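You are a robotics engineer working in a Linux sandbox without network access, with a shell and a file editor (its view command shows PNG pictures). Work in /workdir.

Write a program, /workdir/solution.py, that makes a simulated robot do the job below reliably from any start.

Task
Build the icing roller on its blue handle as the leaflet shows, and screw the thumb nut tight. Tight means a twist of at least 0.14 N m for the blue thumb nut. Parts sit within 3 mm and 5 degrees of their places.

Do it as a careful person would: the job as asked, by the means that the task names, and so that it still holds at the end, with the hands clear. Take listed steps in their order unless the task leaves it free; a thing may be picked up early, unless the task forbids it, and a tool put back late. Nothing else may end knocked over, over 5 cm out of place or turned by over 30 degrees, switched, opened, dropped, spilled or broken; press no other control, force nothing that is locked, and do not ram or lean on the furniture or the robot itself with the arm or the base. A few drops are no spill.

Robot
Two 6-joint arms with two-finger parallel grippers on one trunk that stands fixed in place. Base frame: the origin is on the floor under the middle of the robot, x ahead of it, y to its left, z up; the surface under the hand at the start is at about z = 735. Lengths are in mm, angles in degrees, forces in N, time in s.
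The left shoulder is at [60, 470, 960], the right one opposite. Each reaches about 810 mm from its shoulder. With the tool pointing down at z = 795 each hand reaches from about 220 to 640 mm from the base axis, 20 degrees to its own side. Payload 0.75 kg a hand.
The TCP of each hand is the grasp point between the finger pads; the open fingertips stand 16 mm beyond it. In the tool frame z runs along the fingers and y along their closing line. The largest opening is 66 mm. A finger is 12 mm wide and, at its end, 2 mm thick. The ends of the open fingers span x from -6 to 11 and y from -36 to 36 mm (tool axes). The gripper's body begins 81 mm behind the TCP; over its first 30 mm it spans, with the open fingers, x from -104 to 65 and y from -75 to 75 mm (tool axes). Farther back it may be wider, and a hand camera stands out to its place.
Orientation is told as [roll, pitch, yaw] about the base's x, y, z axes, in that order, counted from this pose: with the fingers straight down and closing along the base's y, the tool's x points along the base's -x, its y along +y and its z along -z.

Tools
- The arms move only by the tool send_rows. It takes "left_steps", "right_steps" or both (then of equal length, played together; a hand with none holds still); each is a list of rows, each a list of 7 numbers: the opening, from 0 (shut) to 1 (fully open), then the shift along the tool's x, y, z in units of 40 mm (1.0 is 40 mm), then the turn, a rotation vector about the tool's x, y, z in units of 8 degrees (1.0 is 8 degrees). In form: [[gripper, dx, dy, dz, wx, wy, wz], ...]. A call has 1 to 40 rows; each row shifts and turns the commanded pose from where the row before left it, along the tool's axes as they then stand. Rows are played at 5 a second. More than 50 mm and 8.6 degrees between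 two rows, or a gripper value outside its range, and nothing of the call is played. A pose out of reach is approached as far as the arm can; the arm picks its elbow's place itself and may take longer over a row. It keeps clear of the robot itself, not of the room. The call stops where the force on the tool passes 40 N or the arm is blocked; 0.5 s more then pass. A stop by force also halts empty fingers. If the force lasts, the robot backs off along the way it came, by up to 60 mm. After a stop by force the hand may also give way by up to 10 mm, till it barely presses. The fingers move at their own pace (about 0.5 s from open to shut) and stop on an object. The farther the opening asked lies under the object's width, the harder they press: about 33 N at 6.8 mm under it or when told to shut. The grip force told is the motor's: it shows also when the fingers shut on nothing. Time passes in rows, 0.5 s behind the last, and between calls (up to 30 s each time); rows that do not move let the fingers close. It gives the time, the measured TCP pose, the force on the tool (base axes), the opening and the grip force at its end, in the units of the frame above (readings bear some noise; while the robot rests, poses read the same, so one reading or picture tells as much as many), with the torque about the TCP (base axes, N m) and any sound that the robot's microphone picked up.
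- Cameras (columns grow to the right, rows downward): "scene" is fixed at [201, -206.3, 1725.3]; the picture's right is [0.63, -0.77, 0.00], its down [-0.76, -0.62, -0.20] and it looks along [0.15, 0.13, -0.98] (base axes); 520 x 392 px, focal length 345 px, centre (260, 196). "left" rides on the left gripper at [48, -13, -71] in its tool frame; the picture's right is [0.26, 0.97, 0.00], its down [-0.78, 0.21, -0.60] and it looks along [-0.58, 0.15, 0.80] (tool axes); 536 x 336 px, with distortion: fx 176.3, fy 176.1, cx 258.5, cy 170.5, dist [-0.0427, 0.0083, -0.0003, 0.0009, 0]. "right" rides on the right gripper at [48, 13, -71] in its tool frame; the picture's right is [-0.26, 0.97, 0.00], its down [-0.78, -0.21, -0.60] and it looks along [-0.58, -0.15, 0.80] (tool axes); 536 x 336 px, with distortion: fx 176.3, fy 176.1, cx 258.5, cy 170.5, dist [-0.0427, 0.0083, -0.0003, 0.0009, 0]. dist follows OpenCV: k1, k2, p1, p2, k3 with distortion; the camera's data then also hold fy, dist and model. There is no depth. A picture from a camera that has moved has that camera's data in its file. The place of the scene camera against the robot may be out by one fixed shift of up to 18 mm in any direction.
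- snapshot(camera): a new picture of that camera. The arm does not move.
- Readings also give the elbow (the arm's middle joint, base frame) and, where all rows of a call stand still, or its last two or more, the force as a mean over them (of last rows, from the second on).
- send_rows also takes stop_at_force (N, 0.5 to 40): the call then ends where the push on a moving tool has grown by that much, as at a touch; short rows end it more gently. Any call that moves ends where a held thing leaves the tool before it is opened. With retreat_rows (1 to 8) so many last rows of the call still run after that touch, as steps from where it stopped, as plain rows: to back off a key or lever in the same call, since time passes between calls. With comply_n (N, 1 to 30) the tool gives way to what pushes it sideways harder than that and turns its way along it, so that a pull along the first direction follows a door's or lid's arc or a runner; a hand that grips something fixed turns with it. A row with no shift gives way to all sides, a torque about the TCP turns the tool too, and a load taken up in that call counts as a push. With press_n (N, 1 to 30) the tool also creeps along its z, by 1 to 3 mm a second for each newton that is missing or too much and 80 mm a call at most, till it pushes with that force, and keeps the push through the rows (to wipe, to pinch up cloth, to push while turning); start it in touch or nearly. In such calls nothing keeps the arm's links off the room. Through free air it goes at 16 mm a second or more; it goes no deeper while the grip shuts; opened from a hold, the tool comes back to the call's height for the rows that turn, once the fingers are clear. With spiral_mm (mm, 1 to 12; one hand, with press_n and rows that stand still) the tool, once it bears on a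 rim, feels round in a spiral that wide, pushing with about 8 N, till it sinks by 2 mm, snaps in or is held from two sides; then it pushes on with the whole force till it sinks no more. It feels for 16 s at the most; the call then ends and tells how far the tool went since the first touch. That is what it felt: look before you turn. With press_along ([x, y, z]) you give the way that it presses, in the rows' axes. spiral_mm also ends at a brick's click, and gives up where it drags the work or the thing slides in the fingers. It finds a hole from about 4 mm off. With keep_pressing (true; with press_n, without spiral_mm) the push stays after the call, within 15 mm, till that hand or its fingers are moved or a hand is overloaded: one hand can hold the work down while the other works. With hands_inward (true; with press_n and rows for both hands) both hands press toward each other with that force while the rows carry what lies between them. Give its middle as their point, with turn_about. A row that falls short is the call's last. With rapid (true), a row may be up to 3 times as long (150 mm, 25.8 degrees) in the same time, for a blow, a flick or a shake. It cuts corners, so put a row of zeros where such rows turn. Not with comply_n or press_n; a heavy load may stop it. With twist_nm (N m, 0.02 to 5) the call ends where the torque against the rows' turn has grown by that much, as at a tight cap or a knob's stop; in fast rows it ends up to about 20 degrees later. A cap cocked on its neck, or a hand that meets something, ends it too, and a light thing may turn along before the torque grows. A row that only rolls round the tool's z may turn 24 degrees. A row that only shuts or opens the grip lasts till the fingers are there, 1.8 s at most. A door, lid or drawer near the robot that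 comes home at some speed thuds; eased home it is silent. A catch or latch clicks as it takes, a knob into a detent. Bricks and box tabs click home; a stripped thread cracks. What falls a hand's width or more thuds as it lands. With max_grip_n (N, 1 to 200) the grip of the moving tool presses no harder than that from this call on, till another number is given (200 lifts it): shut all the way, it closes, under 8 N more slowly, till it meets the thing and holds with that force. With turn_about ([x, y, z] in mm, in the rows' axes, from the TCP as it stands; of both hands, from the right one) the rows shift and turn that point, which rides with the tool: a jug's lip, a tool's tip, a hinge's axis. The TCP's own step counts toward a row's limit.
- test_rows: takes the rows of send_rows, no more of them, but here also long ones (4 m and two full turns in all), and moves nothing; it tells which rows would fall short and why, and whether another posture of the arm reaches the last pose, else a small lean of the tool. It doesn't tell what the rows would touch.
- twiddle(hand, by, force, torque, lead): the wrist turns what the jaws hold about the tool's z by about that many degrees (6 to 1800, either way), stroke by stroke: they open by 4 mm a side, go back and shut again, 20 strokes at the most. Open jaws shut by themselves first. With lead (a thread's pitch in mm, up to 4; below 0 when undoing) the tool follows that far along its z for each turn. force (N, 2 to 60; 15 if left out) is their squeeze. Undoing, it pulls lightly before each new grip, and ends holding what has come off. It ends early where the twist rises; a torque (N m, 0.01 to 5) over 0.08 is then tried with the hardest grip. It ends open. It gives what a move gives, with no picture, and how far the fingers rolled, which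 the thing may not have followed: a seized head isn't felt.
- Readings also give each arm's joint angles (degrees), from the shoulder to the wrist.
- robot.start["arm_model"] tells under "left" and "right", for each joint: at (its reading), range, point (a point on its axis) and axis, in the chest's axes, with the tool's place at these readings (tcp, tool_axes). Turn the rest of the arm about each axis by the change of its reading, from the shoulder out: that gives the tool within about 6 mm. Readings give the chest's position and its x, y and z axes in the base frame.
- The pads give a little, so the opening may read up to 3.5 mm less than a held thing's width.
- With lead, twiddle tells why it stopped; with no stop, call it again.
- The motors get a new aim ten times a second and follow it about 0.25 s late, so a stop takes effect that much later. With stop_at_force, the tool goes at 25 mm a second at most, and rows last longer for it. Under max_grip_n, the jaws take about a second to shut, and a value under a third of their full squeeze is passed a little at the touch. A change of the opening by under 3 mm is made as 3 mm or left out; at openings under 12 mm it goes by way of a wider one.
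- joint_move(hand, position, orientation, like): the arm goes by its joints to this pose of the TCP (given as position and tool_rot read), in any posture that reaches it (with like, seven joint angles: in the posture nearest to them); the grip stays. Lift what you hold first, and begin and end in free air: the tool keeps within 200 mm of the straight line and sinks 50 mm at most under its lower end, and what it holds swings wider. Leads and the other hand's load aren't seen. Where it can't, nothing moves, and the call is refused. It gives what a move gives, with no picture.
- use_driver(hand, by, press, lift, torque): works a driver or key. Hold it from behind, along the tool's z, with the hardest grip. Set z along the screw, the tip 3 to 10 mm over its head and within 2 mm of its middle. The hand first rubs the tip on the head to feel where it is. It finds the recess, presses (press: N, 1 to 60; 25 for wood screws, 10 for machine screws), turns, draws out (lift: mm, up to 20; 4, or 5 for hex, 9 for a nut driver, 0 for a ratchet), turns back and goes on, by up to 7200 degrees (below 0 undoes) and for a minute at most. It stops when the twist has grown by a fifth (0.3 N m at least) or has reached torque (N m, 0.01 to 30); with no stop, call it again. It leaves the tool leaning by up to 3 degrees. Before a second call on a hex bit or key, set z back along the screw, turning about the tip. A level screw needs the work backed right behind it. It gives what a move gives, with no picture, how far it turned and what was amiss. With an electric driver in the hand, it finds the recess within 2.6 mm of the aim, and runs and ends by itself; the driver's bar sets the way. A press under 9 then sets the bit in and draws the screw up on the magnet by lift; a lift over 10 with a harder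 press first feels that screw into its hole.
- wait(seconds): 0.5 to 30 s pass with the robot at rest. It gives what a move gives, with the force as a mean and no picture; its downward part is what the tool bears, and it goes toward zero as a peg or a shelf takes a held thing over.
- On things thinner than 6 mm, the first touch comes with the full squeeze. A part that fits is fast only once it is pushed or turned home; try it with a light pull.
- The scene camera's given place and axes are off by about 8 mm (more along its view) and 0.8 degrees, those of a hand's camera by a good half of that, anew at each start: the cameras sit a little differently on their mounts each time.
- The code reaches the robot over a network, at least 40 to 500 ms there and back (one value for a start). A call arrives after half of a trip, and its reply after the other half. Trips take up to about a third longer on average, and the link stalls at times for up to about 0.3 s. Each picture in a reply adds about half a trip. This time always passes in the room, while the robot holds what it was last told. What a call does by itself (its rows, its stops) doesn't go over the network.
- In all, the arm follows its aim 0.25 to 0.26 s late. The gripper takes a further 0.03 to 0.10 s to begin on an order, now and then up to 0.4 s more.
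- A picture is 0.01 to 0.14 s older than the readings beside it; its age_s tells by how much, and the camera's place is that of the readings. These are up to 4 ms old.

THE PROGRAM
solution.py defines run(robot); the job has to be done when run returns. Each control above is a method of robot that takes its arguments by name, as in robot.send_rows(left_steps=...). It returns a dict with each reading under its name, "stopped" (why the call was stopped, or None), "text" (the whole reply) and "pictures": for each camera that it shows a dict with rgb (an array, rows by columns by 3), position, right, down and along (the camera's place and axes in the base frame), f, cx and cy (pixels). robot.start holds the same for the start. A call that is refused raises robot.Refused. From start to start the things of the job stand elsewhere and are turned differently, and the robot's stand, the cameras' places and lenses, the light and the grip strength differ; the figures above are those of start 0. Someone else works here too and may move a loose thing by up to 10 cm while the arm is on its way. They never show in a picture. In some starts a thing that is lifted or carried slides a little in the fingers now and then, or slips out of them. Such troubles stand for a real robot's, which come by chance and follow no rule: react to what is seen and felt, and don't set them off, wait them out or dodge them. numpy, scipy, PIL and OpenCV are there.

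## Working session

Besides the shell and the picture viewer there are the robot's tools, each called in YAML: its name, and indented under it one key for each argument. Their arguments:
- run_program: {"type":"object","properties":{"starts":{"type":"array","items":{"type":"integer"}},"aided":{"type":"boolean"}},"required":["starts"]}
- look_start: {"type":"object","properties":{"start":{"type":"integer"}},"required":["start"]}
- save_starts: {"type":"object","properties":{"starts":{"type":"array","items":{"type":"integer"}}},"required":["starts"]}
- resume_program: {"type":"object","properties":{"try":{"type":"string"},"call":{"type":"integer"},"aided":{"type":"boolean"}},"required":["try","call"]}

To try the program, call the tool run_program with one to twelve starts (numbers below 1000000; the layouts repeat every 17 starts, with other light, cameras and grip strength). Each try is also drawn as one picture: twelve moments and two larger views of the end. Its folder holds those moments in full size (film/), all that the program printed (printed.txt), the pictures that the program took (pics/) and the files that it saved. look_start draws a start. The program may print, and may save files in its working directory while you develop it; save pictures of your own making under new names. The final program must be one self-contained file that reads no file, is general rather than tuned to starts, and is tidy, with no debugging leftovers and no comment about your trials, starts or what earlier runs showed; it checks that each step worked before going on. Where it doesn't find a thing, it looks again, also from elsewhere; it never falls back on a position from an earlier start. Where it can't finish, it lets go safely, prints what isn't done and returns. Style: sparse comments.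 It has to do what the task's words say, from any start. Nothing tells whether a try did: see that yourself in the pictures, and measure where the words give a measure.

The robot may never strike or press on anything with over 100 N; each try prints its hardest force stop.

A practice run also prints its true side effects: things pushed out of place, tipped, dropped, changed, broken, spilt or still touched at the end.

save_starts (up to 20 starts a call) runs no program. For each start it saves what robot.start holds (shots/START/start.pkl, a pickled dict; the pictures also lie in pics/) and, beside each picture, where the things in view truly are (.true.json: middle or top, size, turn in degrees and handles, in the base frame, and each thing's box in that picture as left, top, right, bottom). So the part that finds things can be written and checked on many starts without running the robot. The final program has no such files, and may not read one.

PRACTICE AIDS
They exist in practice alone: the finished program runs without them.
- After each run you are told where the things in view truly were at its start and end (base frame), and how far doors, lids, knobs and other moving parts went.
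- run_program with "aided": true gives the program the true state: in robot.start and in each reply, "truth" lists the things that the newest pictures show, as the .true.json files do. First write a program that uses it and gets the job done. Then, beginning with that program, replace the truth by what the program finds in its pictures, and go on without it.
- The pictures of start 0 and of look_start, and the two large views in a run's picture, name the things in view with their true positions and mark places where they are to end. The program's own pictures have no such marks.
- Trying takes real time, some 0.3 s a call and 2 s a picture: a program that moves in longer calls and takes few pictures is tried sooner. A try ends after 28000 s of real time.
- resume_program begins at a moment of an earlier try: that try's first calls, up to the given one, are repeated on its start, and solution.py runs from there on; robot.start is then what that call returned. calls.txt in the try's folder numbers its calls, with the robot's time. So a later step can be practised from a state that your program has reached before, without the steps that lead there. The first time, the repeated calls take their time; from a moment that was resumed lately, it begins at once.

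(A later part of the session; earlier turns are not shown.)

```bash
cd /workdir; md5sum solution.py src.py dev/src_v18.py; diff dev/src_v18.py src.py; wc -l src.py
```

```text
4203729899dec1cc120e391e3720dca4  solution.py
3e38fa7780b21539105e597e759f9765  src.py
5e9a95a3a412b45c2f060cbb71ee280a  dev/src_v18.py
602a603
>         """A shift or tilt in the fingers is believed only where it fits the picture clearly better."""
604a606
>         kept, _, kept_share = trace_ring(view, self.kind, p + R @ self.middle, axes, (3, 1, 3, .1))
606,607c608,612
<         if abs(tilt) < 5:
<             middle, tilt, share = trace_ring(view, self.kind, middle, axes, (2, 1, 3, .1))
---
>         if abs(tilt) > 8:
>             middle, more, share = trace_ring(view, self.kind, middle, axes @ spin(1, tilt), (5, 1, 5, 18))
>             tilt += more
>         if share < kept_share + .1:
>             middle, tilt, share = kept, 0., kept_share
1126a1132,1139
>     def seen_depth(self):
>         """How far the picture shows the load below where it would first touch the rod."""
>         arm = self.builder
>         if not arm.load.measure(self.picture(arm), arm):
>             return 0.
>         p, R = arm.pose()
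>         return ROD_TOP + EDGES[arm.load.kind][2] / 2 - (p + R @ arm.load.middle)[2]
> 
1142c1155,1156
<             if sunk > min(deepest - 7, 30):
---
>             # A ring that binds on the rod would lift the handle if it were drawn back.
>             if sunk > min(deepest - 7, 30) or (sunk > 9 and self.seen_depth() > 9):
1162,1164c1176
<             arm.load.measure(self.picture(arm), arm)
<             here, axes = arm.pose()
<             if turned and (here + axes @ arm.load.middle)[2] < ROD_TOP + EDGES[NUT][2] / 2 - 2.2:
---
>             if turned and self.seen_depth() > 2.2:
1298 src.py
```

```bash
cd /workdir; cat /tmp/bash_jobs.1000/1c50612f46d0/stdout | tail -30; sed -n 1,420p src.py
```

```text
026_start26 200 black true 39 [4.2 6. ] -0 0.54 | [4.1 6.1] -1 0.54 | [3.2 5.4] -12 0.51 | [ 0.2 11.8] 37 0.64
026_start26 254 teal true 0 [ 2.4 11.4] -0 0.62 | [ 2.6 11.4] -5 0.64 | [ 1.4 11. ] -29 0.60 | [ 2.7 11.3] -5 0.68
026_start26 261 teal true 41 [ 0.3 13.4] -0 0.44 | [2.6 2.2] -14 0.43 | [ 4.1 15.6] -31 0.45 | [1.3 9.4] 42 0.88
026_start26 324 purple true 55 [-0.6 15.5] -0 0.43 | [10.9 23.3] -11 0.50 | [ 1.8 23.5] -61 0.52 | [-2.1  6.4] 54 0.78
026_start27 51 white true 1 [ 1.9 15.5] -0 0.63 | [ 1.8 16. ] -1 0.73 | [ 1.7 16. ] -1 0.73 | [-2.1  0.9] 34 0.29
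026_start27 54 white true 0 [ 1.8 15.6] -0 0.60 | [ 1.7 16.1] -1 0.68 | [ 1.7 16.1] -2 0.69 | [-5.1  4.6] 34 0.30
026_start27 60 white true 0 [ 1.8 15.6] -0 0.59 | [ 1.6 16.3] -2 0.68 | [ 1.6 16.3] -2 0.69 | [ 1.2 15.2] 39 0.40
026_start27 65 white true 0 [ 1.8 15.6] -0 0.59 | [ 1.6 16.2] -2 0.71 | [ 1.6 16.2] -2 0.70 | [ 1.1 15.6] 39 0.39
026_start27 168 teal true 0 [ 0.8 11.3] -0 0.54 | [ 0.7 11.6] -2 0.69 | [ 0.7 11.6] -2 0.67 | [ 0.7 11.6] -2 0.65
026_start27 274 white true 0 [ 1.5 11.8] -0 0.61 | [ 1.4 12.1] -2 0.67 | [ 1.5 12.1] -2 0.69 | [ 1.4 12.1] -2 0.70
026_start27 281 white true 0 [ 1.6 11.8] -0 0.66 | [ 1.5 12. ] -2 0.74 | [ 1.5 12. ] -2 0.74 | [ 1.5 12. ] -2 0.74
026_start27 305 blue true 0 [ 0.7 13.4] -0 0.61 | [ 0.6 13.5] -1 0.63 | [-5.4 14.2] -33 0.46 | [-10.7   9.3] 49 0.85
026_start29 44 white true 0 [ 1.2 13.7] -0 0.80 | [ 1.2 14. ] -1 0.87 | [ 1.2 14. ] -1 0.86 | [3.  9.7] 45 0.43
026_start29 51 white true 0 [ 1.4 13.4] -0 0.73 | [ 1.3 13.7] -2 0.88 | [ 1.3 13.7] -2 0.87 | [3.2 9.5] 44 0.47
026_start29 137 teal true 0 [ 1.6 11.7] -0 0.72 | [ 1.6 11.9] -3 0.82 | [ 1.7 11.8] -3 0.77 | [ 1.5 11.9] -2 0.85
026_start29 141 teal true 0 [ 1.5 11.8] -0 0.67 | [ 1.6 12. ] -3 0.75 | [ 1.4 12.2] -3 0.78 | [ 1.5 12. ] -2 0.78
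026_start29 172 black true 0 [ 0.9 14.8] 0 0.58 | [ 0.8 15. ] 1 0.61 | [-3.9 17.9] -23 0.47 | [ 1.  14.8] 1 0.63
026_start29 230 white true 0 [ 1.2 11.2] -0 0.73 | [ 1.2 11.4] -2 0.84 | [ 1.2 11.4] -2 0.84 | [ 1.2 11.4] -2 0.82
026_start30 39 white true 0 [ 1.2 13.4] -0 0.66 | [ 1.1 13.8] -1 0.77 | [ 1.1 13.8] -1 0.73 | [ 0.2 14. ] 40 0.44
026_start30 120 black true 0 [ 0.6 10.5] -0 0.45 | [ 0.6 10.5] -0 0.45 | [4.  3.8] -39 0.52 | [ 5.6 -4.8] 50 0.42
026_start30 142 teal true 0 [-0.2 11.2] -0 0.71 | [-0.4 11.6] -1 0.76 | [-0.4 11.6] -1 0.77 | [-0.4 11.6] -1 0.72
026_start30 146 teal true 0 [-0.3 11.2] -0 0.62 | [-0.5 11.6] -2 0.69 | [-0.5 11.6] -2 0.72 | [-0.4 11.5] -1 0.71
026_start30 274 blue true 0 [ 1.3 11.5] 0 0.59 | [ 1.3 11.5] -0 0.61 | [-4.8 11.8] -34 0.44 | [-10.9   6.6] 46 0.81
026_start30 280 blue true 0 [ 1.7 11.2] -0 0.68 | [ 1.6 11.3] -1 0.67 | [ 0.3 12.8] -3 0.74 | [ 1.6 11.3] -1 0.67
white 190 kept share [58. 59. 70.] far gain [ 7. 16. 19.]
pink 96 kept share [34. 51. 68.] far gain [ 4. 16. 27.]
black 190 kept share [36. 41. 54.] far gain [-4.  9. 13.]
teal 97 kept share [52. 52. 67.] far gain [ 6. 17. 20.]
purple 88 kept share [50. 52. 67.] far gain [ 2. 11. 13.]
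blue 140 kept share [46. 52. 64.] far gain [ 2. 28. 36.]
"""Builds the icing roller on its handle and screws the thumb nut tight."""
from contextlib import suppress

import cv2
import numpy as np
from scipy.optimize import least_squares
from scipy.spatial import ConvexHull
from scipy.spatial.transform import Rotation
from scipy.special import expit

TABLE = 735.
UP = np.array([0., 0., 1.])
DOWN = np.diag([-1., 1., -1.])
# The leaflet's order, from the handle up.
RINGS, NUT = ['white', 'pink', 'black', 'teal', 'black', 'purple', 'white'], 'blue'
# Radius of the top face, radius of the side, height, radius of the bore: from afar, and along the sharp edges.
SHAPE = {'white': (25., 25., 16., 5.5), 'black': (12.6, 12.6, 16., 5.8), 'teal': (20.05, 20.1, 16., 5.5),
         'rose': (20.1, 20.4, 16., 5.6), 'orange': (20.8, 20.8, 16., 5.2), 'blue': (14.85, 14.85, 17., 4.45)}
EDGES = {'white': (24.8, 24.85, 16., 5.35), 'black': (12.85, 12.85, 16., 5.7), 'teal': (20.4, 20.5, 16., 5.45),
         'pink': (20.2, 20.65, 16., 5.55), 'purple': (20.15, 20.35, 16., 5.7), 'blue': (15.3, 15.3, 17., 4.4),
         'collar': (15.1, 15.1, 3., 0.)}
HUE = {'pink': 'rose', 'purple': 'rose'}
BLOCK_TOP, COLLAR_TOP, ROD_TOP = TABLE + 50, TABLE + 84.5, TABLE + 209
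NUT_SEAT, TIGHT = TABLE + 206.7, .14
HOVER, STROKE = 60., 290.
# Lookouts of the arm nearer to the parts and of the other: bearing, distance from the shoulder, height, roll.
STATIONS = [((25, 330, 1045, 10), (55, 400, 1040, 130), (68, 380, 1040, 20), (45, 420, 1040, -60)),
            ((66, 470, 1015, 70), (62, 490, 1010, 20), (58, 500, 1010, -25), (52, 500, 1010, -110))]
OFFSETS = [(0, 0), (0, 0), (2, 0), (-2, 0), (0, 2), (0, -2), (2.5, 2.5), (-2.5, 2.5), (-2.5, -2.5), (2.5, -2.5)]
PLATFORM_EDGE, PLATFORM_TOP = 175., TABLE + 98
# The map of the table: its count of 5 mm cells, and its first corner.
GRID, CORNER = (160, 280), (100, -700)
OWN_GROUND = [(0, -560), (0, 560), (300, -525), (300, 525)]

UPPER_ARM, FOREARM, HAND = 305.85, 300., 199.75
JOINT_LOW = np.array([-170., -85., 14., -165., 12., -165.])
JOINT_HIGH = np.array([170., 79., 160., 165., 121., 165.])
FRICTION = np.array([.18, 1.15, .6, .22, .25, .25])
# Outline of a finger as the hand's camera sees it, y counted from the pad.
FINGER = np.array([[14.34, 13.88, -12.], [8.53, .32, 17.85], [-1.52, -.09, 16.79], [-16.44, 4.01, -25.]])
# Spread of an arm's errors: joint zeros, shoulder place, shoulder tilt, camera place, camera turn.
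ARM_SPREAD = np.r_[1, 1, 1, 3, 3, 3, 3, 3, 3, .3, .3, 4, 4, 4, .35, .35, .35]
SCENE_SPREAD = np.r_[10, 10, 12, .8, .8, .8]

norm = np.linalg.norm


def unit(v):
    return v / norm(v, axis=-1, keepdims=True)


def turn(degrees):
    return Rotation.from_rotvec(degrees, degrees=True).as_matrix()


def spin(axis, degrees):
    angle = np.radians(degrees)
    R = np.zeros(np.shape(angle) + (3, 3))
    j, k = (axis + 1) % 3, (axis + 2) % 3
    R[..., axis, axis] = 1
    R[..., j, j] = R[..., k, k] = np.cos(angle)
    R[..., k, j], R[..., j, k] = np.sin(angle), -np.sin(angle)
    return R


def frame(axis):
    x = unit(np.cross([0., 1., 0.], axis))
    return np.c_[x, np.cross(axis, x), axis]


def circle(radius, n=32):
    angle = np.linspace(0, 2 * np.pi, n, endpoint=False)
    return radius * np.c_[np.cos(angle), np.sin(angle), np.zeros(n)]


def grow(mask, by):
    shape = cv2.getStructuringElement(cv2.MORPH_ELLIPSE, (2 * abs(by) + 1,) * 2)
    return (cv2.dilate if by > 0 else cv2.erode)(mask.astype(np.uint8), shape) > 0


def balls(low, high, radius=11):
    sides = [np.linspace(a + radius, b - radius, int((b - a - 2 * radius) / 20) + 2) for a, b in zip(low, high)]
    centres = np.stack(np.meshgrid(*sides), -1).reshape(-1, 3)
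    return np.c_[centres, np.full(len(centres), radius)]


HAND_BALLS = np.vstack([balls((-23, -77, -100), (23, 77, -77)), balls((-28, -30, -200), (28, 30, -100)),
                        balls((-112, -25, -140), (-28, 25, -97))])


def forward(q):
    """Elbow, wrist, TCP and tool axes, counted from the shoulder."""
    q = np.moveaxis(q, -1, 0)
    upper = spin(2, q[0]) @ spin(1, q[1])
    fore = upper @ spin(1, q[2])
    R = fore @ spin(2, q[3]) @ spin(1, q[4]) @ spin(2, q[5])
    elbow = UPPER_ARM * upper[..., 2]
    wrist = elbow + FOREARM * fore[..., 2]
    return elbow, wrist, wrist + HAND * R[..., 2], R


def inverse(p, R):
    wrist = p - HAND * R[..., 2]
    far = norm(wrist, axis=-1)
    elbow = np.arccos(np.clip((far ** 2 - UPPER_ARM ** 2 - FOREARM ** 2) / (2 * UPPER_ARM * FOREARM), -1, 1))
    lift = np.arccos(wrist[..., 2] / far) - np.arctan2(FOREARM * np.sin(elbow), UPPER_ARM + FOREARM * np.cos(elbow))
    q = np.degrees([np.arctan2(wrist[..., 1], wrist[..., 0]), lift, elbow])
    M = np.swapaxes(spin(2, q[0]) @ spin(1, q[1] + q[2]), -1, -2) @ R
    rest = [np.arctan2(M[..., 1, 2], M[..., 0, 2]), np.arccos(np.clip(M[..., 2, 2], -1, 1)),
            np.arctan2(M[..., 2, 1], -M[..., 2, 0])]
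    return np.stack([*q, *np.degrees(rest)], -1)


class View:
    """A picture, its camera's place, and its colours measured against the table's wood."""

    def __init__(self, picture, source, reading):
        self.source, self.reading = source, reading
        self.focal = np.array([picture['f'], picture.get('fy', picture['f'])])
        self.centre = np.array([picture['cx'], picture['cy']])
        self.lens = np.array(picture.get('dist', [0.] * 5), float)
        self.rgb = np.asarray(picture['rgb'], np.uint8)
        self.size = np.array(self.rgb.shape[1::-1])
        self.classify(self.rgb.astype(np.float32))
        self.locate()

    @property
    def light(self):
        return cv2.LUT(self.rgb, 255 * np.linspace(0, 1, 256, dtype=np.float32) ** 2.2)

    def locate(self):
        self.p, self.R = self.source.camera(self.reading, self.source.error)

    def classify(self, rgb):
        log = np.log(cv2.GaussianBlur(rgb, (0, 0), .7) + 4)
        red, blue, level = log[..., 0] - log[..., 1], log[..., 2] - log[..., 1], log[..., 1]
        wood = (red > .02) & (red < .36) & (blue < -.15) & (blue > -.5) & (red - blue > .3) & (level > 4.3)
        if wood.sum() < 500:
            wood[:] = True
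        wood = np.hypot(red - np.median(red[wood]), blue - np.median(blue[wood])) < .09
        wood &= level > np.percentile(level[wood], 75) - .7 if wood.any() else True
        planes = np.dstack([red, blue, level, np.ones_like(red)])
        small = cv2.resize(planes * wood[..., None], None, fx=.25, fy=.25, interpolation=cv2.INTER_AREA)
        local = cv2.GaussianBlur(small, (0, 0), 4) + .03 * cv2.GaussianBlur(small, (0, 0), 16)
        local += 1e-4 * small.mean((0, 1)) + 1e-12
        table = cv2.resize(local[..., :3] / local[..., 3:], red.shape[::-1])
        red, blue, level = np.moveaxis(planes[..., :3] - table, 2, 0)
        chroma, hue = np.hypot(red, blue), np.degrees(np.arctan2(blue, red)) % 360
        self.bluish = blue - red
        self.wood = (chroma < .13) & (level > -.6)
        self.walnut = (level < -.2) & (red > -.04) & (blue < .18) & (red + blue > .06)
        self.dark = (level < -1) & (np.hypot(red + .13, blue - .24) < .2)
        self.masks = {
            'white': (chroma > .15) & (chroma < .47) & (hue > 100) & (hue < 145) & (level > -.25),
            'black': (level < -.5) & (chroma < .58) & (red < .05) & (blue > .05),
            'rose': (chroma > .27 + .13 * (hue > 85)) & (hue > 28) & (hue < 105) & (level > -1.7),
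            'blue': (chroma > .47) & (hue > 115) & (hue < 152) & (level > -1.5),
            'teal': (chroma > .5) & (hue >= 152) & (hue < 185) & (level > -1.5),
            'orange': (chroma > .28) & (hue > 285) & (hue < 335) & (level > -.9)}

    def project(self, points):
        local = (points - self.p) @ self.R
        x, y = np.moveaxis(local[..., :2] / np.maximum(local[..., 2:], 1e-3), -1, 0)
        r = x * x + y * y
        k1, k2, p1, p2, k3 = self.lens
        gain = 1 + r * (k1 + r * (k2 + r * k3))
        bent = np.stack([x * gain + 2 * p1 * x * y + p2 * (r + 2 * x * x),
                         y * gain + 2 * p2 * x * y + p1 * (r + 2 * y * y)], -1)
        return np.clip(bent * self.focal + self.centre, -3000, 3000)

    def rays(self, pixels):
        flat = ((pixels - self.centre) / self.focal).reshape(-1, 1, 2)
        flat = cv2.undistortPointsIter(flat, np.eye(3), self.lens, None, None, (3, 30, 1e-9)).reshape(pixels.shape)
        return np.concatenate([flat, np.ones_like(flat[..., :1])], -1) @ self.R.T

    def sample(self, image, pixels):
        flat = pixels.astype(np.float32).reshape(-1, pixels.shape[-2], 2)
        values = cv2.remap(image.astype(np.float32), flat, None, cv2.INTER_LINEAR)
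        return values.reshape(pixels.shape[:-1] + image.shape[2:])

    def shows(self, mask, points):
        return self.sample(mask, self.project(points))

    def meet(self, point, z):
        return self.p + (point - self.p) * (z - self.p[2]) / (point[2] - self.p[2])

    def outline(self, top, shape):
        rim = top + circle(shape[1])
        return cv2.convexHull(self.project(np.vstack([rim, rim - shape[2] * UP])).astype(np.float32))[:, 0]

    def fill(self, polygon):
        mask = np.zeros(self.wood.shape, np.uint8)
        return cv2.fillConvexPoly(mask, np.round(polygon).astype(np.int32), 1) > 0


def ring_layers(rays, eye, shape, blur):
    """How much each pixel shows of a ring's faces and its background, with terms for their shading."""
    face_radius, side_radius, height, bore = shape
    slope = rays[..., :2] / np.minimum(rays[..., 2:], -1e-3)
    upper, drop = eye[:2] - slope * eye[2], -slope * height
    nearest = upper + drop * np.clip(-(upper * drop).sum(-1) / ((drop * drop).sum(-1) + 1e-9), 0, 1)[..., None]

    def within(offset, *radii):
        r = np.hypot(offset[..., 0], offset[..., 1]) + 1e-6
        sharp = 1.7 / blur / (np.hypot(*np.gradient(r)) + 1e-6)
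        return [r] + [expit((radius - r) * sharp) for radius in radii]

    _, face, hole = within(upper, face_radius, bore)
    r, body = within(nearest, side_radius)
    through = within(upper + drop, bore)[1] * hole
    body = np.maximum(body, face)
    back, side, face = 1 - body, body - face, face - hole
    u, v = np.moveaxis(np.clip(upper / face_radius, -3, 3), -1, 0)
    return np.stack([face, side, hole - through, through, back, face * u, face * v, side * nearest[..., 0] / r,
                     side * nearest[..., 1] / r, back * u, back * v,
                     back * np.exp(-np.maximum(r - side_radius, 0) / 5)], -1).reshape(-1, 12)


def fit_layers(layers, pixels, usable, prior):
    """Fits the parameters of a drawing to the pixels; the colours of its layers are free."""
    x, weight = np.zeros(len(prior)), usable * 1.
    for step in range(14):
        drawn = layers(x)
        weighted = drawn * weight[:, None]
        spread = np.linalg.solve(weighted.T @ drawn + .01 * np.eye(drawn.shape[1]), weighted.T)
        colours = spread @ pixels
        miss = pixels - drawn @ colours
        square = (miss * miss).sum(1)
        noise = max(np.median(square[usable]), 12)
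        weight = usable / (1 + square / (noise * (9 if step > 2 else 40)))
        root = np.sqrt(weight / noise)[:, None]
        slopes = [(layers(x + .05 * e) - drawn) @ colours / .05 for e in np.eye(len(x))]
        J = np.array([((s - drawn @ (spread @ s)) * root).ravel() for s in slopes])
        change = np.linalg.solve(J @ J.T + np.diag(prior), J @ (miss * root).ravel() - prior * x)
        x += change / max(1, abs(change).max() / 1.5)
        if step > 3 and abs(change).max() < .02:
            break
    return x, colours, np.sqrt(square[usable].mean())


class Sight:
    """A point found in a view; the errors are in pixels and as a share of the range."""

    def __init__(self, view, kind, point, across, along):
        self.view, self.kind, self.thing = view, kind, None
        self.local = (point - view.p) @ view.R
        self.across = np.hypot(across / view.focal[0], .25 / norm(self.local))
        self.along, self.residual = along, 0.
        self.miss, self.seen, self.on_wood, self.bluish = 0., 1., 1., 0.

    @property
    def point(self):
        return self.view.p + self.view.R @ self.local


def fit_ring(view, kind, top):
    shape = SHAPE[kind]
    outline = view.outline(top, shape)
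    size = np.sqrt(cv2.contourArea(outline) / np.pi)
    if not 2.5 < size < 110:
        return None
    pad, stride = int(4 + size * .2), 1 + int(size / 28)
    low = np.maximum(outline.min(0) - pad, 0).astype(int)
    high = np.minimum(outline.max(0) + pad + 1, view.size).astype(int)
    if (high - low).min() < 6 * stride:
        return None
    window = np.s_[low[1]:high[1]:stride, low[0]:high[0]:stride]
    rays = view.rays(np.dstack(np.mgrid[window][::-1]))
    inside = view.fill(outline)
    around = grow(inside, pad) & ~grow(inside, 3)
    foreign = ~view.wood & around
    if kind != 'black':
        foreign |= view.dark & ~grow(inside, -int(size * .55))
    usable = (grow(inside, pad) & ~grow(foreign, 1))[window].ravel()
    if usable.sum() < 40 or not around.any():
        return None
    far = norm(top - view.p)
    steps = frame((top - view.p) / far) * [far / view.focal[0], far / view.focal[0], far / size]

    def layers(x):
        return ring_layers(rays, view.p - (top + steps @ x[:3]), shape, np.exp(x[3] / 2) / stride)

    x, colours, miss = fit_layers(layers, view.light[window].reshape(-1, 3), usable, np.array([.02, .02, .1, 1]))
    sight = Sight(view, kind, top + steps @ x[:3], .3, (.05 if kind == 'black' else .012) + .15 / size)
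    sight.miss = miss / (norm(colours[0] - colours[4]) + 1)
    sight.seen = usable @ layers(x)[:, :4].sum(1) * (stride + stride * x[2] / size) ** 2 / (np.pi * size ** 2)
    sight.on_wood = view.wood[around].mean()
    sight.bluish = np.median(view.shows(view.bluish, sight.point + circle(.6 * shape[0])))
    return sight


def find_rings(view, slack):
    sights = []
    for kind, mask in view.masks.items():
        shape = SHAPE[kind]
        level = TABLE + shape[2]
        mask = cv2.morphologyEx(mask.astype(np.uint8), cv2.MORPH_OPEN, np.ones((3, 3), np.uint8))
        for contour in cv2.findContours(mask, cv2.RETR_EXTERNAL, cv2.CHAIN_APPROX_NONE)[0]:
            moments = cv2.moments(cv2.convexHull(contour))
            if len(contour) < 12 or moments['m00'] < 12:
                continue
            ray = unit(view.rays(np.array([moments['m10'], moments['m01']]) / moments['m00']))
            if ray[2] > -.4:
                continue
            rise = UP * (2 if kind == 'white' else 8)
            middle = view.meet(view.p + ray, level - rise[2])
            if not (100 < middle[0] < 800 and abs(middle[1]) < 750):
                continue
            share = (moments['m00'] + len(contour) / 2) / cv2.contourArea(view.outline(middle + rise, shape))
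            if not .45 < share < 1.9:
                continue
            sight = fit_ring(view, kind, view.p + (middle - view.p) / np.sqrt(share if share > .9 else 1) + rise)
            sight = sight and fit_ring(view, kind, sight.point)
            if sight and sight.miss < .33 and sight.seen > .6 and sight.on_wood > .3:
                if abs(np.log((view.p[2] - sight.point[2]) / (view.p[2] - level))) < slack + 2 * sight.along:
                    sights.append(sight)
    return sights


def trace_ring(view, kind, middle, axes, reach, hidden=None):
    """Fits a near ring by its edges, within reach along its axes and in tilt about its y.

    Gives its middle, the tilt, and the share of the edges that agree."""
    face, side, height, bore = EDGES[kind]
    eye, ring, half = (view.p - middle) @ axes, circle(1, 48), UP * height / 2
    points = [face * ring + half, (side * ring - half)[ring @ eye > side]]
    points = np.vstack(points + [bore * ring[::2] + half] * (bore > 0))
    reach, light = np.array(reach, float), view.light

    def pixels(x, points=points):
        tilted = points @ np.swapaxes(spin(1, x[..., 3]), -1, -2)
        return view.project(middle + (tilted + x[..., None, :3]) @ axes.T)

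    base = pixels(np.zeros(4))
    normal = unit((pixels(np.zeros(4), points + .001 * np.cross(UP, points)) - base)[:, ::-1] * [1, -1])
    shown = np.ones(len(points), bool) if hidden is None else view.sample(hidden, base) < .5
    cell = 1.6 * norm(eye) / view.focal[0]
    steps = [np.linspace(-r, r, 2 * int(r / s) + 1) * (r >= s) for r, s in zip(reach, (cell, cell, 1.5 * cell, 6))]
    grid = np.stack(np.meshgrid(*steps), -1).reshape(-1, 4)
    tried, smooth = pixels(grid), np.log(cv2.GaussianBlur(light, (0, 0), .8) + 3)
    jump = norm(view.sample(smooth, tried + 1.5 * normal) - view.sample(smooth, tried - 1.5 * normal), axis=-1)
    x = grid[(np.sqrt(np.minimum(jump, 1))[:, shown].mean(1) - .01 * ((grid / reach) ** 2).sum(1)).argmax()]
    for width in (3.5, 3, 2.5):
        start = pixels(x)
        profile = view.sample(light, start[:, None] + np.linspace(-width, width, 17)[:, None] * normal[:, None])
        a, b = profile[:, :2].mean(1, keepdims=True), profile[:, -2:].mean(1, keepdims=True)
        share = ((profile - a) * (b - a)).sum(2) / (((b - a) ** 2).sum(2) + 1e-6)
        edge = width - width / 8 * (np.clip(share, 0, 1).sum(1) - .5)
        contrast = norm(np.log((b + 3) / (a + 3))[:, 0], axis=1)
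        weight = shown * np.minimum(contrast / .5, 1) * (abs(np.diff(share)).sum(1) < 1.6)

        def misses(x):
            return ((pixels(x) - start) * normal).sum(1) - edge

        x = least_squares(lambda x: np.r_[weight * misses(x), .6 * x / reach], x, loss='cauchy', f_scale=.4).x
    return middle + axes @ x[:3], x[3], ((weight > .3) & (abs(misses(x)) < .7))[shown].mean()


def find_fingers(view, arm):
    """How far the hand's camera sits from its drawn place, by the outlines of the fingers."""
    points, along = [], []
    for side in (1, -1):
        corners = (FINGER + [0, arm.opening / 2, 0]) * [1, side, 1]
        for a, b, n, end in zip(corners, corners[1:], (10, 4, 10), (.08, .25, .08)):
            points.append(np.linspace(a + end * (b - a), b - end * (b - a), n))
            along.append(np.tile((b - a) * side, (n, 1)))
    points, along = np.vstack(points), np.vstack(along)

    def pixels(shift, tool=points):
        return view.project(view.p + (tool - shift - arm.eye) @ arm.eye_axes @ view.R.T)

    base = pixels(0)
    normal = unit((pixels(0, points + .01 * along) - base)[:, ::-1] * [1, -1])
    normal *= -np.sign(normal[12, 0] * (base[12, 0] - base[36, 0]))
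    grey = view.light.mean(2)
    smooth = np.log(cv2.GaussianBlur(grey, (0, 0), 1) + 2.5)
    shifts = np.mgrid[-14:15:1.5, -14:15:1.5, -14:15:2].reshape(3, -1).T
    tried = pixels(shifts[:, None])
    step = view.sample(smooth, tried + 3 * normal) - view.sample(smooth, tried - 3 * normal)
    shift = shifts[np.minimum(step, 1.5).mean(1).argmax()]
    for width in (5, 3.5, 3):
        start = pixels(shift)
        profile = view.sample(grey, start[:, None] + np.linspace(-width, width, 25)[:, None] * normal[:, None])
        finger, beyond = profile[:, :3].mean(1, keepdims=True), profile[:, -3:].mean(1, keepdims=True)
        edge = width - width / 12 * (np.clip((profile - finger) / (beyond - finger + 1e-6), 0, 1).sum(1) - .5)
        clear = (beyond > 3 * finger)[:, 0]
        if clear.sum() < 36:
            return None
        fit = least_squares(lambda s: (((pixels(s) - start) * normal).sum(1) - edge)[clear], shift,
                            loss='soft_l1', f_scale=.3)
        shift = fit.x
    return shift if fit.fun.std() < .6 else None


class Failed(Exception):
    """The job cannot go on."""


class Lost(Exception):
    """A part has left the hand; its step starts again."""


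class SceneCamera:
    spread = SCENE_SPREAD

    def __init__(self):
        self.error, self.known = np.zeros(6), 0

    @staticmethod
    def reading(picture):
        axes = Rotation.from_matrix(np.c_[picture['right'], picture['down'], picture['along']])
        return np.r_[picture['position'], axes.as_rotvec(degrees=True)]

    @staticmethod
    def camera(reading, error):
        return reading[..., :3] + error[:3], turn(error[3:]) @ turn(reading[..., 3:])

    def misfit(self, error):
        return error / self.spread
```

```bash
cd /workdir; sed -n 420,860p src.py
```

```text
class Arm:
    """One arm. Joint vectors are as the motors read them; poses are the true ones."""
    spread = ARM_SPREAD

    def __init__(self, robot, name):
        side = 1 if name == 'left' else -1
        self.robot, self.name, self.side = robot, name, side
        self.shoulder = np.array([60., 470. * side, 960.])
        self.eye = np.array([48., -12.75 * side, -70.7])
        right, along = unit(np.array([[.256 * side, .9667, 0.], [-.5769, .1528 * side, .8024]]))
        self.eye_axes = np.c_[right, np.cross(along, right), along]
        self.error, self.known, self.finger_shifts = np.zeros(len(self.spread)), 0, []
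        self.lag = np.zeros((3, 6))
        self.grip, self.load, self.pace = 1., None, 1.
        self.note(robot.start)
        self.aim, self.aim_known = self.q - self.sag(self.q), False

    def note(self, reply):
        rpy = reply[self.name + '_tool_rot']
        axes = Rotation.from_euler('xyz', rpy, degrees=True).as_matrix() @ DOWN
        self.q = inverse(np.array(reply[self.name + '_position']) - self.shoulder, axes)
        self.opening = reply[self.name + '_opening']
        self.reply = reply

    def chain(self, q, error):
        tilt = turn(np.r_[error[9:11], 0])
        *points, R = forward(q + error[:6])
        return [self.shoulder + error[6:9] + p @ tilt.T for p in points] + [tilt @ R]

    def pose(self, q=None):
        return self.chain(self.q if q is None else q, self.error)[2:]

    def joints(self, p, R):
        tilt = turn(np.r_[self.error[9:11], 0])
        return inverse((p - self.shoulder - self.error[6:9]) @ tilt, tilt.T @ R) - self.error[:6]

    def camera(self, q, error):
        p, R = self.chain(q, error)[2:]
        return p + R @ (self.eye + error[11:14]), R @ turn(error[14:]) @ self.eye_axes

    def misfit(self, error):
        if not self.finger_shifts:
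            return error / self.spread
        tip = np.array([4., 0., 8.]) - self.eye
        seen = tip - np.median(self.finger_shifts, axis=0)
        return np.r_[error / self.spread, ((tip - error[11:14]) @ turn(error[14:]) - seen) / .4]

    def body(self, q, opening):
        """Balls that fill the hand, what it holds and the arm."""
        pad = opening / 2
        finger = np.array([[3.5, pad + 1.5, 13, 5.5], [3, pad + 4, 2, 9], [1, pad + 5, -12, 10.9],
                           [0, pad + 8, -22, 15], [0, pad + 8, -36, 20], [0, pad + 7, -55, 25]])
        balls = [finger, finger * [1, -1, 1, 1], HAND_BALLS, np.c_[self.eye + [[5, 0, -9], [-12, 0, -17]], [15, 11]]]
        if self.load:
            balls.append(np.c_[np.vstack([circle(15, 6), [0, 0, 0]]) + [2, 0, 12], np.full(7, 10)])
        balls = np.vstack(balls)
        elbow, wrist, p, R = self.chain(q, self.error)
        share = np.linspace(0, 1, 14)[:, None]
        links = elbow[..., None, :] + share * (wrist - elbow)[..., None, :]
        points = np.concatenate([p[..., None, :] + balls[:, :3] @ np.swapaxes(R, -1, -2), links], -2)
        return points, np.r_[balls[:, 3], np.full(14, 27)]

    def reaches(self, q):
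        return ((q > JOINT_LOW) & (q < JOINT_HIGH)).all(-1)

    def above(self, azimuth, radius, z, roll):
        """Joints for an upright tool, by its bearing and distance from the shoulder."""
        q = inverse(spin(2, azimuth) @ [radius, 0, z - self.shoulder[2]], DOWN)
        return np.r_[q[:5], roll]

    @staticmethod
    def sag(q):
        droop = np.zeros(np.shape(q))
        droop[..., 1] = .0032 * norm(forward(q)[2][..., :2], axis=-1)
        droop[..., 2] = .25
        return droop

    def call(self, tool, **arguments):
        reply = getattr(self.robot, tool)(**arguments)
        self.note(reply)
        if reply.get('stopped') or 'out of reach' in reply.get('text', ''):
            self.aim, self.aim_known = self.q.copy(), False
            return False
        return True

    def play(self, aims, **options):
        """Sends the commanded pose through these joint vectors; tells whether all rows ran."""
        aims = np.vstack([self.aim, aims])
        while True:
            p, R = forward(aims)[2:]
            shift = np.einsum('nij,ni->nj', R[:-1], np.diff(p, axis=0))
            twist = Rotation.from_matrix(R[:-1].transpose(0, 2, 1) @ R[1:]).as_rotvec(degrees=True)
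            long = np.flatnonzero((norm(shift, axis=1) > 48) | (norm(twist, axis=1) > 8.4))
            if not len(long):
                break
            aims = np.insert(aims, long + 1, (aims[long] + aims[long + 1]) / 2, axis=0)
        rows = np.c_[np.full(len(shift), self.grip), shift / 40, twist / 8].tolist()
        for i in range(0, len(rows), 40):
            if not self.call('send_rows', **{self.name + '_steps': rows[i:i + 40]}, **options):
                return False
        self.aim = aims[-1]
        return True

    def follow(self, path, learn=True, **options):
        """Leads each joint by its friction along the path, then takes the lead off so that it rests."""
        heading, last, aims = np.zeros(6, int), self.q.copy(), []
        for q, droop in zip(path, self.sag(path)):
            moving = abs(q - last) > .06
            heading = np.where(moving, np.sign(q - last), heading).astype(int)
            last = np.where(moving, q, last)
            aims.append(q - droop + FRICTION * heading - self.lag[heading, range(6)])
        rest = path[-1] - droop - (self.lag[1] + self.lag[-1]) / 2
        done = self.play(np.vstack([aims, aims[-1], rest]), **options)
        if done and learn:
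            self.lag[heading, range(6)] += .5 * np.clip(self.q - path[-1], -1, 1) * (heading != 0)
            self.lag[0] = (self.lag[1] + self.lag[-1]) / 2
        return done

    def sweep(self, *goals):
        """Rows for a path that is straight in the joints from goal to goal."""
        parts = []
        for a, b in zip((self.q,) + goals, goals):
            p, R = forward(np.linspace(a, b, 9))[2:]
            angle = Rotation.from_matrix(R[:-1].transpose(0, 2, 1) @ R[1:]).magnitude().max()
            rows = max(norm(np.diff(p, axis=0), axis=1).max() / 4, np.degrees(angle), abs(b - a)[1:3].max() / 3)
            parts.append(np.linspace(a, b, int(rows / self.pace) + 2)[1:])
        return np.vstack(parts)

    def line(self, p, R, step):
        start, axes = self.pose()
        share = np.linspace(0, 1, int(norm(p - start) / step) + 2)[1:, None]
        swing = Rotation.from_matrix(R @ axes.T).as_rotvec(degrees=True)
        return self.joints(start + share * (p - start), turn(np.minimum(3 * share, 1) * swing) @ axes)

    def settle(self, p, R, within, tries=5):
        for _ in range(tries):
            miss = self.pose()[0] - p
            if np.hypot(norm(miss[:2]), miss[2] / 1.5) < within or not self.follow(self.joints(p, R)[None]):
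                break
        return norm((self.pose()[0] - p)[:2])

    def renew_aim(self):
        """Sets the commanded pose outright; only in free air."""
        if self.aim_known:
            return
        aim = np.clip(self.q - self.sag(self.q), JOINT_LOW, JOINT_HIGH)
        p, R = forward(aim)[2:]
        rpy = Rotation.from_matrix(R @ DOWN).as_euler('xyz', degrees=True)
        with suppress(self.robot.Refused):
            if self.call('joint_move', hand=self.name, position=(p + self.shoulder).tolist(), orientation=rpy.tolist(),
                         like=list(self.reply[self.name + '_joint angles'])):
                self.aim, self.aim_known = aim, True

    def set_opening(self, width, **options):
        self.grip = float(np.clip(width / 66, 0, 1))
        self.play(self.aim[None], **options)

    def roll(self, by, pace, **options):
        """Turns the last joint alone; tells whether it went all the way."""
        count = int(abs(by) / pace) + 1
        for done in range(0, count, 38):
            rows = min(38, count - done)
            steps = [[self.grip, 0, 0, 0, 0, 0, by / count / 8]] * rows + [[self.grip] + [0] * 6] * 2
            if not self.call('send_rows', **{self.name + '_steps': steps}, **options):
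                return False
            self.aim = self.aim + np.eye(6)[5] * by * rows / count
        return True

    @property
    def twist(self):
        return self.reply[self.name + '_wrist_torque'][2]


class Load:
    """A held part: its middle in the tool's axes, and the tool's lean that sets it upright."""

    def __init__(self, kind, place, p, R):
        self.kind, self.origin = kind, (place, R)
        self.middle, self.lean = (place - p) @ R * [1, 0, 1], np.degrees(np.arctan2(R[2, 0], -R[2, 2]))

    def measure(self, view, arm):
        """A shift or tilt in the fingers is believed only where it fits the picture clearly better."""
        p, R = arm.pose()
        axes = R @ spin(1, -self.lean) @ DOWN
        kept, _, kept_share = trace_ring(view, self.kind, p + R @ self.middle, axes, (3, 1, 3, .1))
        middle, tilt, share = trace_ring(view, self.kind, p + R @ self.middle, axes, (11, 1, 11, 25))
        if abs(tilt) > 8:
            middle, more, share = trace_ring(view, self.kind, middle, axes @ spin(1, tilt), (5, 1, 5, 18))
            tilt += more
        if share < kept_share + .1:
            middle, tilt, share = kept, 0., kept_share
        if share > .33:
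            self.middle, self.lean = (middle - p) @ R, self.lean - tilt
        return share > .33


class Thing:
    def __init__(self, kind, top):
        self.kind, self.top, self.level, self.gone, self.sights = kind, top, top[2], False, []

    def weight(self):
        return sum((1 if isinstance(s.view.source, Arm) else .3) / (1 + (s.residual / 2) ** 2) for s in self.sights)

    def colour(self):
        if self.kind != 'rose':
            return self.kind
        return 'purple' if np.median([s.bluish for s in self.sights]) > .43 else 'pink'


class World:
    """Where the parts lie and how arms and cameras are out of true, fitted together to all sights."""

    def __init__(self, sources):
        self.sources, self.things, self.views = sources, [], []
        self.rod, self.stacked = None, 0
        self.bare, self.unknown, self.to_walls = np.zeros(GRID, bool), np.zeros(GRID), np.full(GRID, 99.)

    def parts(self, kind=None):
        return [t for t in self.things if not t.gone and t.kind in SHAPE and kind in (None, t.kind)]

    def add(self, view):
        settled = view.source.known >= 3
        sights = [s for s in find_rings(view, .06 if settled else .16) if not self.is_handle(s)]
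        self.views.append(view)
        if not settled and self.match(view, sights, 4., 11.) >= 2:
            self.adjust(30, 10, 4)
            for thing in self.things:
                thing.sights = [s for s in thing.sights if s.view is not view]
            sights = find_rings(view, .07)
        matched = self.match(view, sights, 2., 0.) if self.things else len(sights)
        if settled or matched >= 3:
            for sight in sights:
                if sight.thing is None:
                    sight.thing = Thing(sight.kind, view.meet(sight.point, TABLE + SHAPE[sight.kind][2]))
                    sight.thing.sights.append(sight)
                    self.things.append(sight.thing)
        view.source.known += matched >= 3
        self.adjust(6, 3)
        if view.source.known:
            self.prune(view)

    def match(self, view, sights, tolerance, largest_turn):
        """Pairs sights with known parts, after the turn of the camera that pairs the most."""
        pairs = [(s, t) for s in sights for t in self.parts(s.kind)]
        if not pairs:
            return 0
        seen = unit(np.array([s.point for s, _ in pairs]) - view.p)
        offsets = np.array([t.top for _, t in pairs]) - view.p
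        known = unit(offsets)
        limit = np.maximum(np.radians(tolerance), 6 / norm(offsets, axis=1))
        turns = [np.zeros(3)] + [w for w in np.degrees(np.cross(seen, known)) if norm(w) < largest_turn]
        misses = [norm(seen @ turn(w).T - known, axis=1) / limit for w in turns]
        best = max(misses, key=lambda m: np.maximum(1 - m * m, 0).sum())
        taken = []
        for i in np.argsort(best):
            sight, thing = pairs[i]
            if best[i] < 1 and sight.thing is None and thing not in taken:
                sight.thing = thing
                thing.sights.append(sight)
                taken.append(thing)
        return len(taken)

    def expect(self, view, colour, top):
        if all(norm(part.top - top) > 20 for part in self.candidates(colour)):
            thing = Thing(HUE.get(colour, colour), top)
            thing.sights.append(Sight(view, thing.kind, top, 2., .1))
            thing.sights[0].bluish = float(colour == 'purple')
            self.things.append(thing)

    def prune(self, view):
        for thing in self.parts():
            face = thing.top + circle(.6 * SHAPE[thing.kind][0], 12)
            if all(s.view is not view for s in thing.sights) and view.shows(view.wood, face).mean() > .45:
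                thing.gone = view.shows(view.masks[thing.kind], face).max() < .5
        parts = self.parts()
        for i, old in enumerate(parts):
            for new in parts[i + 1:]:
                if new.kind == old.kind and norm(new.top - old.top) < 22:
                    old.gone = True

    def adjust(self, *scales):
        things = [t for t in self.things if t.sights]
        sights = [s for t in things for s in t.sights]
        if not sights:
            return
        owner = np.array([i for i, t in enumerate(things) for _ in t.sights])
        tops = np.array([t.top for t in things])
        free = np.array([300, 300, 1e-3])
        level = np.array([t.level for t in things])
        local = np.array([s.local for s in sights])
        across, along = np.array([[s.across, s.along] for s in sights]).T
        groups = [np.flatnonzero([s.view.source is source for s in sights]) for source in self.sources]
        readings = np.array([s.view.reading for s in sights])
        ends = np.cumsum([len(source.error) for source in self.sources])

        def misses(x):
            *errors, moved = np.split(x, ends)
            points = tops + moved.reshape(-1, 3) * free
            expected = np.zeros_like(local)
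            for source, error, group in zip(self.sources, errors, groups):
                if len(group):
                    p, R = source.camera(readings[group], error)
                    expected[group] = np.einsum('ni,nij->nj', points[owner[group]] - p, R)
            miss = np.c_[(unit(expected) - unit(local)) / across[:, None],
                         np.log(norm(expected, axis=1) / norm(local, axis=1)) / along]
            priors = [source.misfit(error) for source, error in zip(self.sources, errors)]
            drift = (points - np.c_[tops[:, :2], level]) / free
            return np.concatenate([miss.ravel(), *priors, drift.ravel()])

        x = np.concatenate([source.error for source in self.sources] + [np.zeros(tops.size)])
        for scale in scales + scales[-1:]:
            now = misses(x)
            size = norm(now[:4 * len(sights)].reshape(-1, 4), axis=1)
            weight = np.ones(len(now))
            weight[:4 * len(sights)] = np.repeat(1 / (1 + (size / scale) ** 2), 4)
            J = np.array([misses(x + 1e-4 * e) - now for e in np.eye(len(x))]) / 1e-4
            x = x - np.linalg.solve((J * weight) @ J.T, (J * weight) @ now)
        *errors, moved = np.split(x, ends)
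        for source, error in zip(self.sources, errors):
            source.error = error
        for thing, top in zip(things, tops + moved.reshape(-1, 3) * free):
            thing.top = top
        for sight, miss in zip(sights, size):
            sight.residual = miss
        for view in self.views:
            view.locate()

    def candidates(self, kind):
        """The parts of a kind that lie on the table, the best attested first."""
        parts = [t for t in self.parts() if t.sights and t.colour() == kind and not self.at_rod(t.top)]
        return sorted(parts, key=lambda t: -t.weight())

    def at_rod(self, point):
        return self.rod is not None and norm((point - self.rod.top)[:2]) < 40

    def is_handle(self, sight):
        if self.rod is None:
            return False
        points = np.array([sight.view.meet(sight.point, z) for z in np.arange(TABLE, self.stack_top + 9, 8)])
        return norm((points - self.rod.top)[:, :2], axis=1).min() < 24

    def map_table(self):
        """Unknown things may stand twice as high as they are far from bare table; walls may stand at its edges."""
        cells = np.dstack([*5. * np.indices(GRID), np.zeros(GRID)]) + [*CORNER, TABLE]
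        bare = np.zeros(GRID, bool)
        for view in self.views:
            if view.source.known:
                bare |= view.shows(grow(view.wood & ~view.walnut, -1), cells) > .5
        labels = cv2.connectedComponents(bare.astype(np.uint8))[1]
        self.bare = labels == np.bincount(labels[bare]).argmax()
        sides = ConvexHull(np.vstack([cells[self.bare, :2], OWN_GROUND])).equations
        self.to_walls = -(cells[..., :2] @ sides[:, :2].T + sides[:, 2]).max(-1)
        for x, y, radius, _ in self.cylinders():
            bare |= np.hypot(cells[..., 0] - x, cells[..., 1] - y) < radius + 12
        gap = 5 * cv2.distanceTransform((~bare).astype(np.uint8), cv2.DIST_L2, 5)
        self.unknown = np.where(gap > 6, np.clip(2 * gap + 10, 0, 275), 0)

    @staticmethod
    def cell(points):
        index = np.clip(np.round((points[..., :2] - CORNER) / 5).astype(int), 0, np.array(GRID) - 1)
        return index[..., 0], index[..., 1]

    def cylinders(self, skip=None):
        found = [(*t.top[:2], SHAPE[t.kind][1] + 1, t.top[2]) for t in self.parts()
                 if t is not skip and t.weight() > .5 and not self.at_rod(t.top)]
        if self.rod is not None:
            levels = [(46, BLOCK_TOP), (17, COLLAR_TOP), (5, ROD_TOP)] + [(25, self.stack_top)] * (self.stacked > 0)
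            found += [(*self.rod.top[:2], radius, top) for radius, top in levels[:2 if skip is self.rod else 4]]
        return found

    @property
    def stack_top(self):
        return COLLAR_TOP + 16 * self.stacked

    def clearance(self, arm, q, skip, opening):
        """Least gap from the arm to known things, and how deep the hand dips into space not seen free."""
        points, radii = arm.body(q, opening)
        x, y, z = np.moveaxis(points, -1, 0)

        def beyond(a, b):
            return np.hypot(np.maximum(a, 0), np.maximum(b, 0)) + np.minimum(np.maximum(a, b), 0)

        gap = np.minimum(beyond(x - PLATFORM_EDGE, z - PLATFORM_TOP), z - TABLE + 30 * (radii < 11))
        for cx, cy, radius, top in self.cylinders(skip):
            gap = np.minimum(gap, beyond(np.hypot(x - cx, y - cy) - radius, z - top))
        cell = self.cell(points)
        gap, height = np.minimum(gap, self.to_walls[cell]), self.unknown[cell]
        dip = np.where((height > 0) & (radii < 26), TABLE + height + radii - z, 0)
        return (gap - radii).min(-1), np.maximum(dip, 0).max(-1)

    def find_handle(self):
        """The place where the views agree on a white collar over a dark block on bare table."""
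        grid = np.mgrid[220:700:4., -500:500:4., 0:1].reshape(3, -1).T
        score = np.zeros(len(grid))
        for view in self.views:
            if view.source.known:
                collar = view.shows(view.masks['white'], grid[:, None] + circle(10, 6) + COLLAR_TOP * UP)
                block = view.shows(view.walnut, grid[:, None] + circle(26, 8) + BLOCK_TOP * UP)
                table = view.shows(view.wood & ~view.walnut, grid[:, None] + circle(70, 12) + TABLE * UP)
                score += collar.mean(1) * block.mean(1) * table.mean(1)
        return grid[score.argmax()] + COLLAR_TOP * UP if score.max() > 1.2 else None

    def rod_mask(self, view, down_to):
        tip = np.r_[self.rod.top[:2], ROD_TOP]
        return grow(view.fill(view.outline(tip, (0, 7.5, ROD_TOP - down_to))), 1)


class Job:
    def __init__(self, robot):
        self.robot = robot
        self.arms = [Arm(robot, 'right'), Arm(robot, 'left')]
        self.scene = SceneCamera()
        self.world = World(self.arms + [self.scene])
        self.builder, self.last_seen = None, np.array([400., 0., TABLE])

    def picture(self, arm):
        return View(self.robot.snapshot(camera=arm.name)['pictures'][arm.name], arm, arm.q.copy())

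    def look(self, arm):
        view = self.picture(arm)
        if len(arm.finger_shifts) < 5 and arm.opening > 60:
            shift = find_fingers(view, arm)
            arm.finger_shifts += [] if shift is None else [shift]
        self.world.add(view)
        return view

    def look_scene(self):
        picture = self.robot.snapshot(camera='scene')['pictures']['scene']
        self.world.add(View(picture, self.scene, self.scene.reading(picture)))

    def park(self, arm):
        goal = arm.above(-12 * arm.side, 220, 1060, 0)
        if abs(arm.q - goal).max() > 5:
            self.travel(arm, goal)

    def travel(self, arm, goal, skip=None):
        """Moves through free air by the shortest of some ways that keep clear of everything."""
        for other in self.arms:
            if other is not arm and abs(other.q[0]) > 16 and self.world.views:
```

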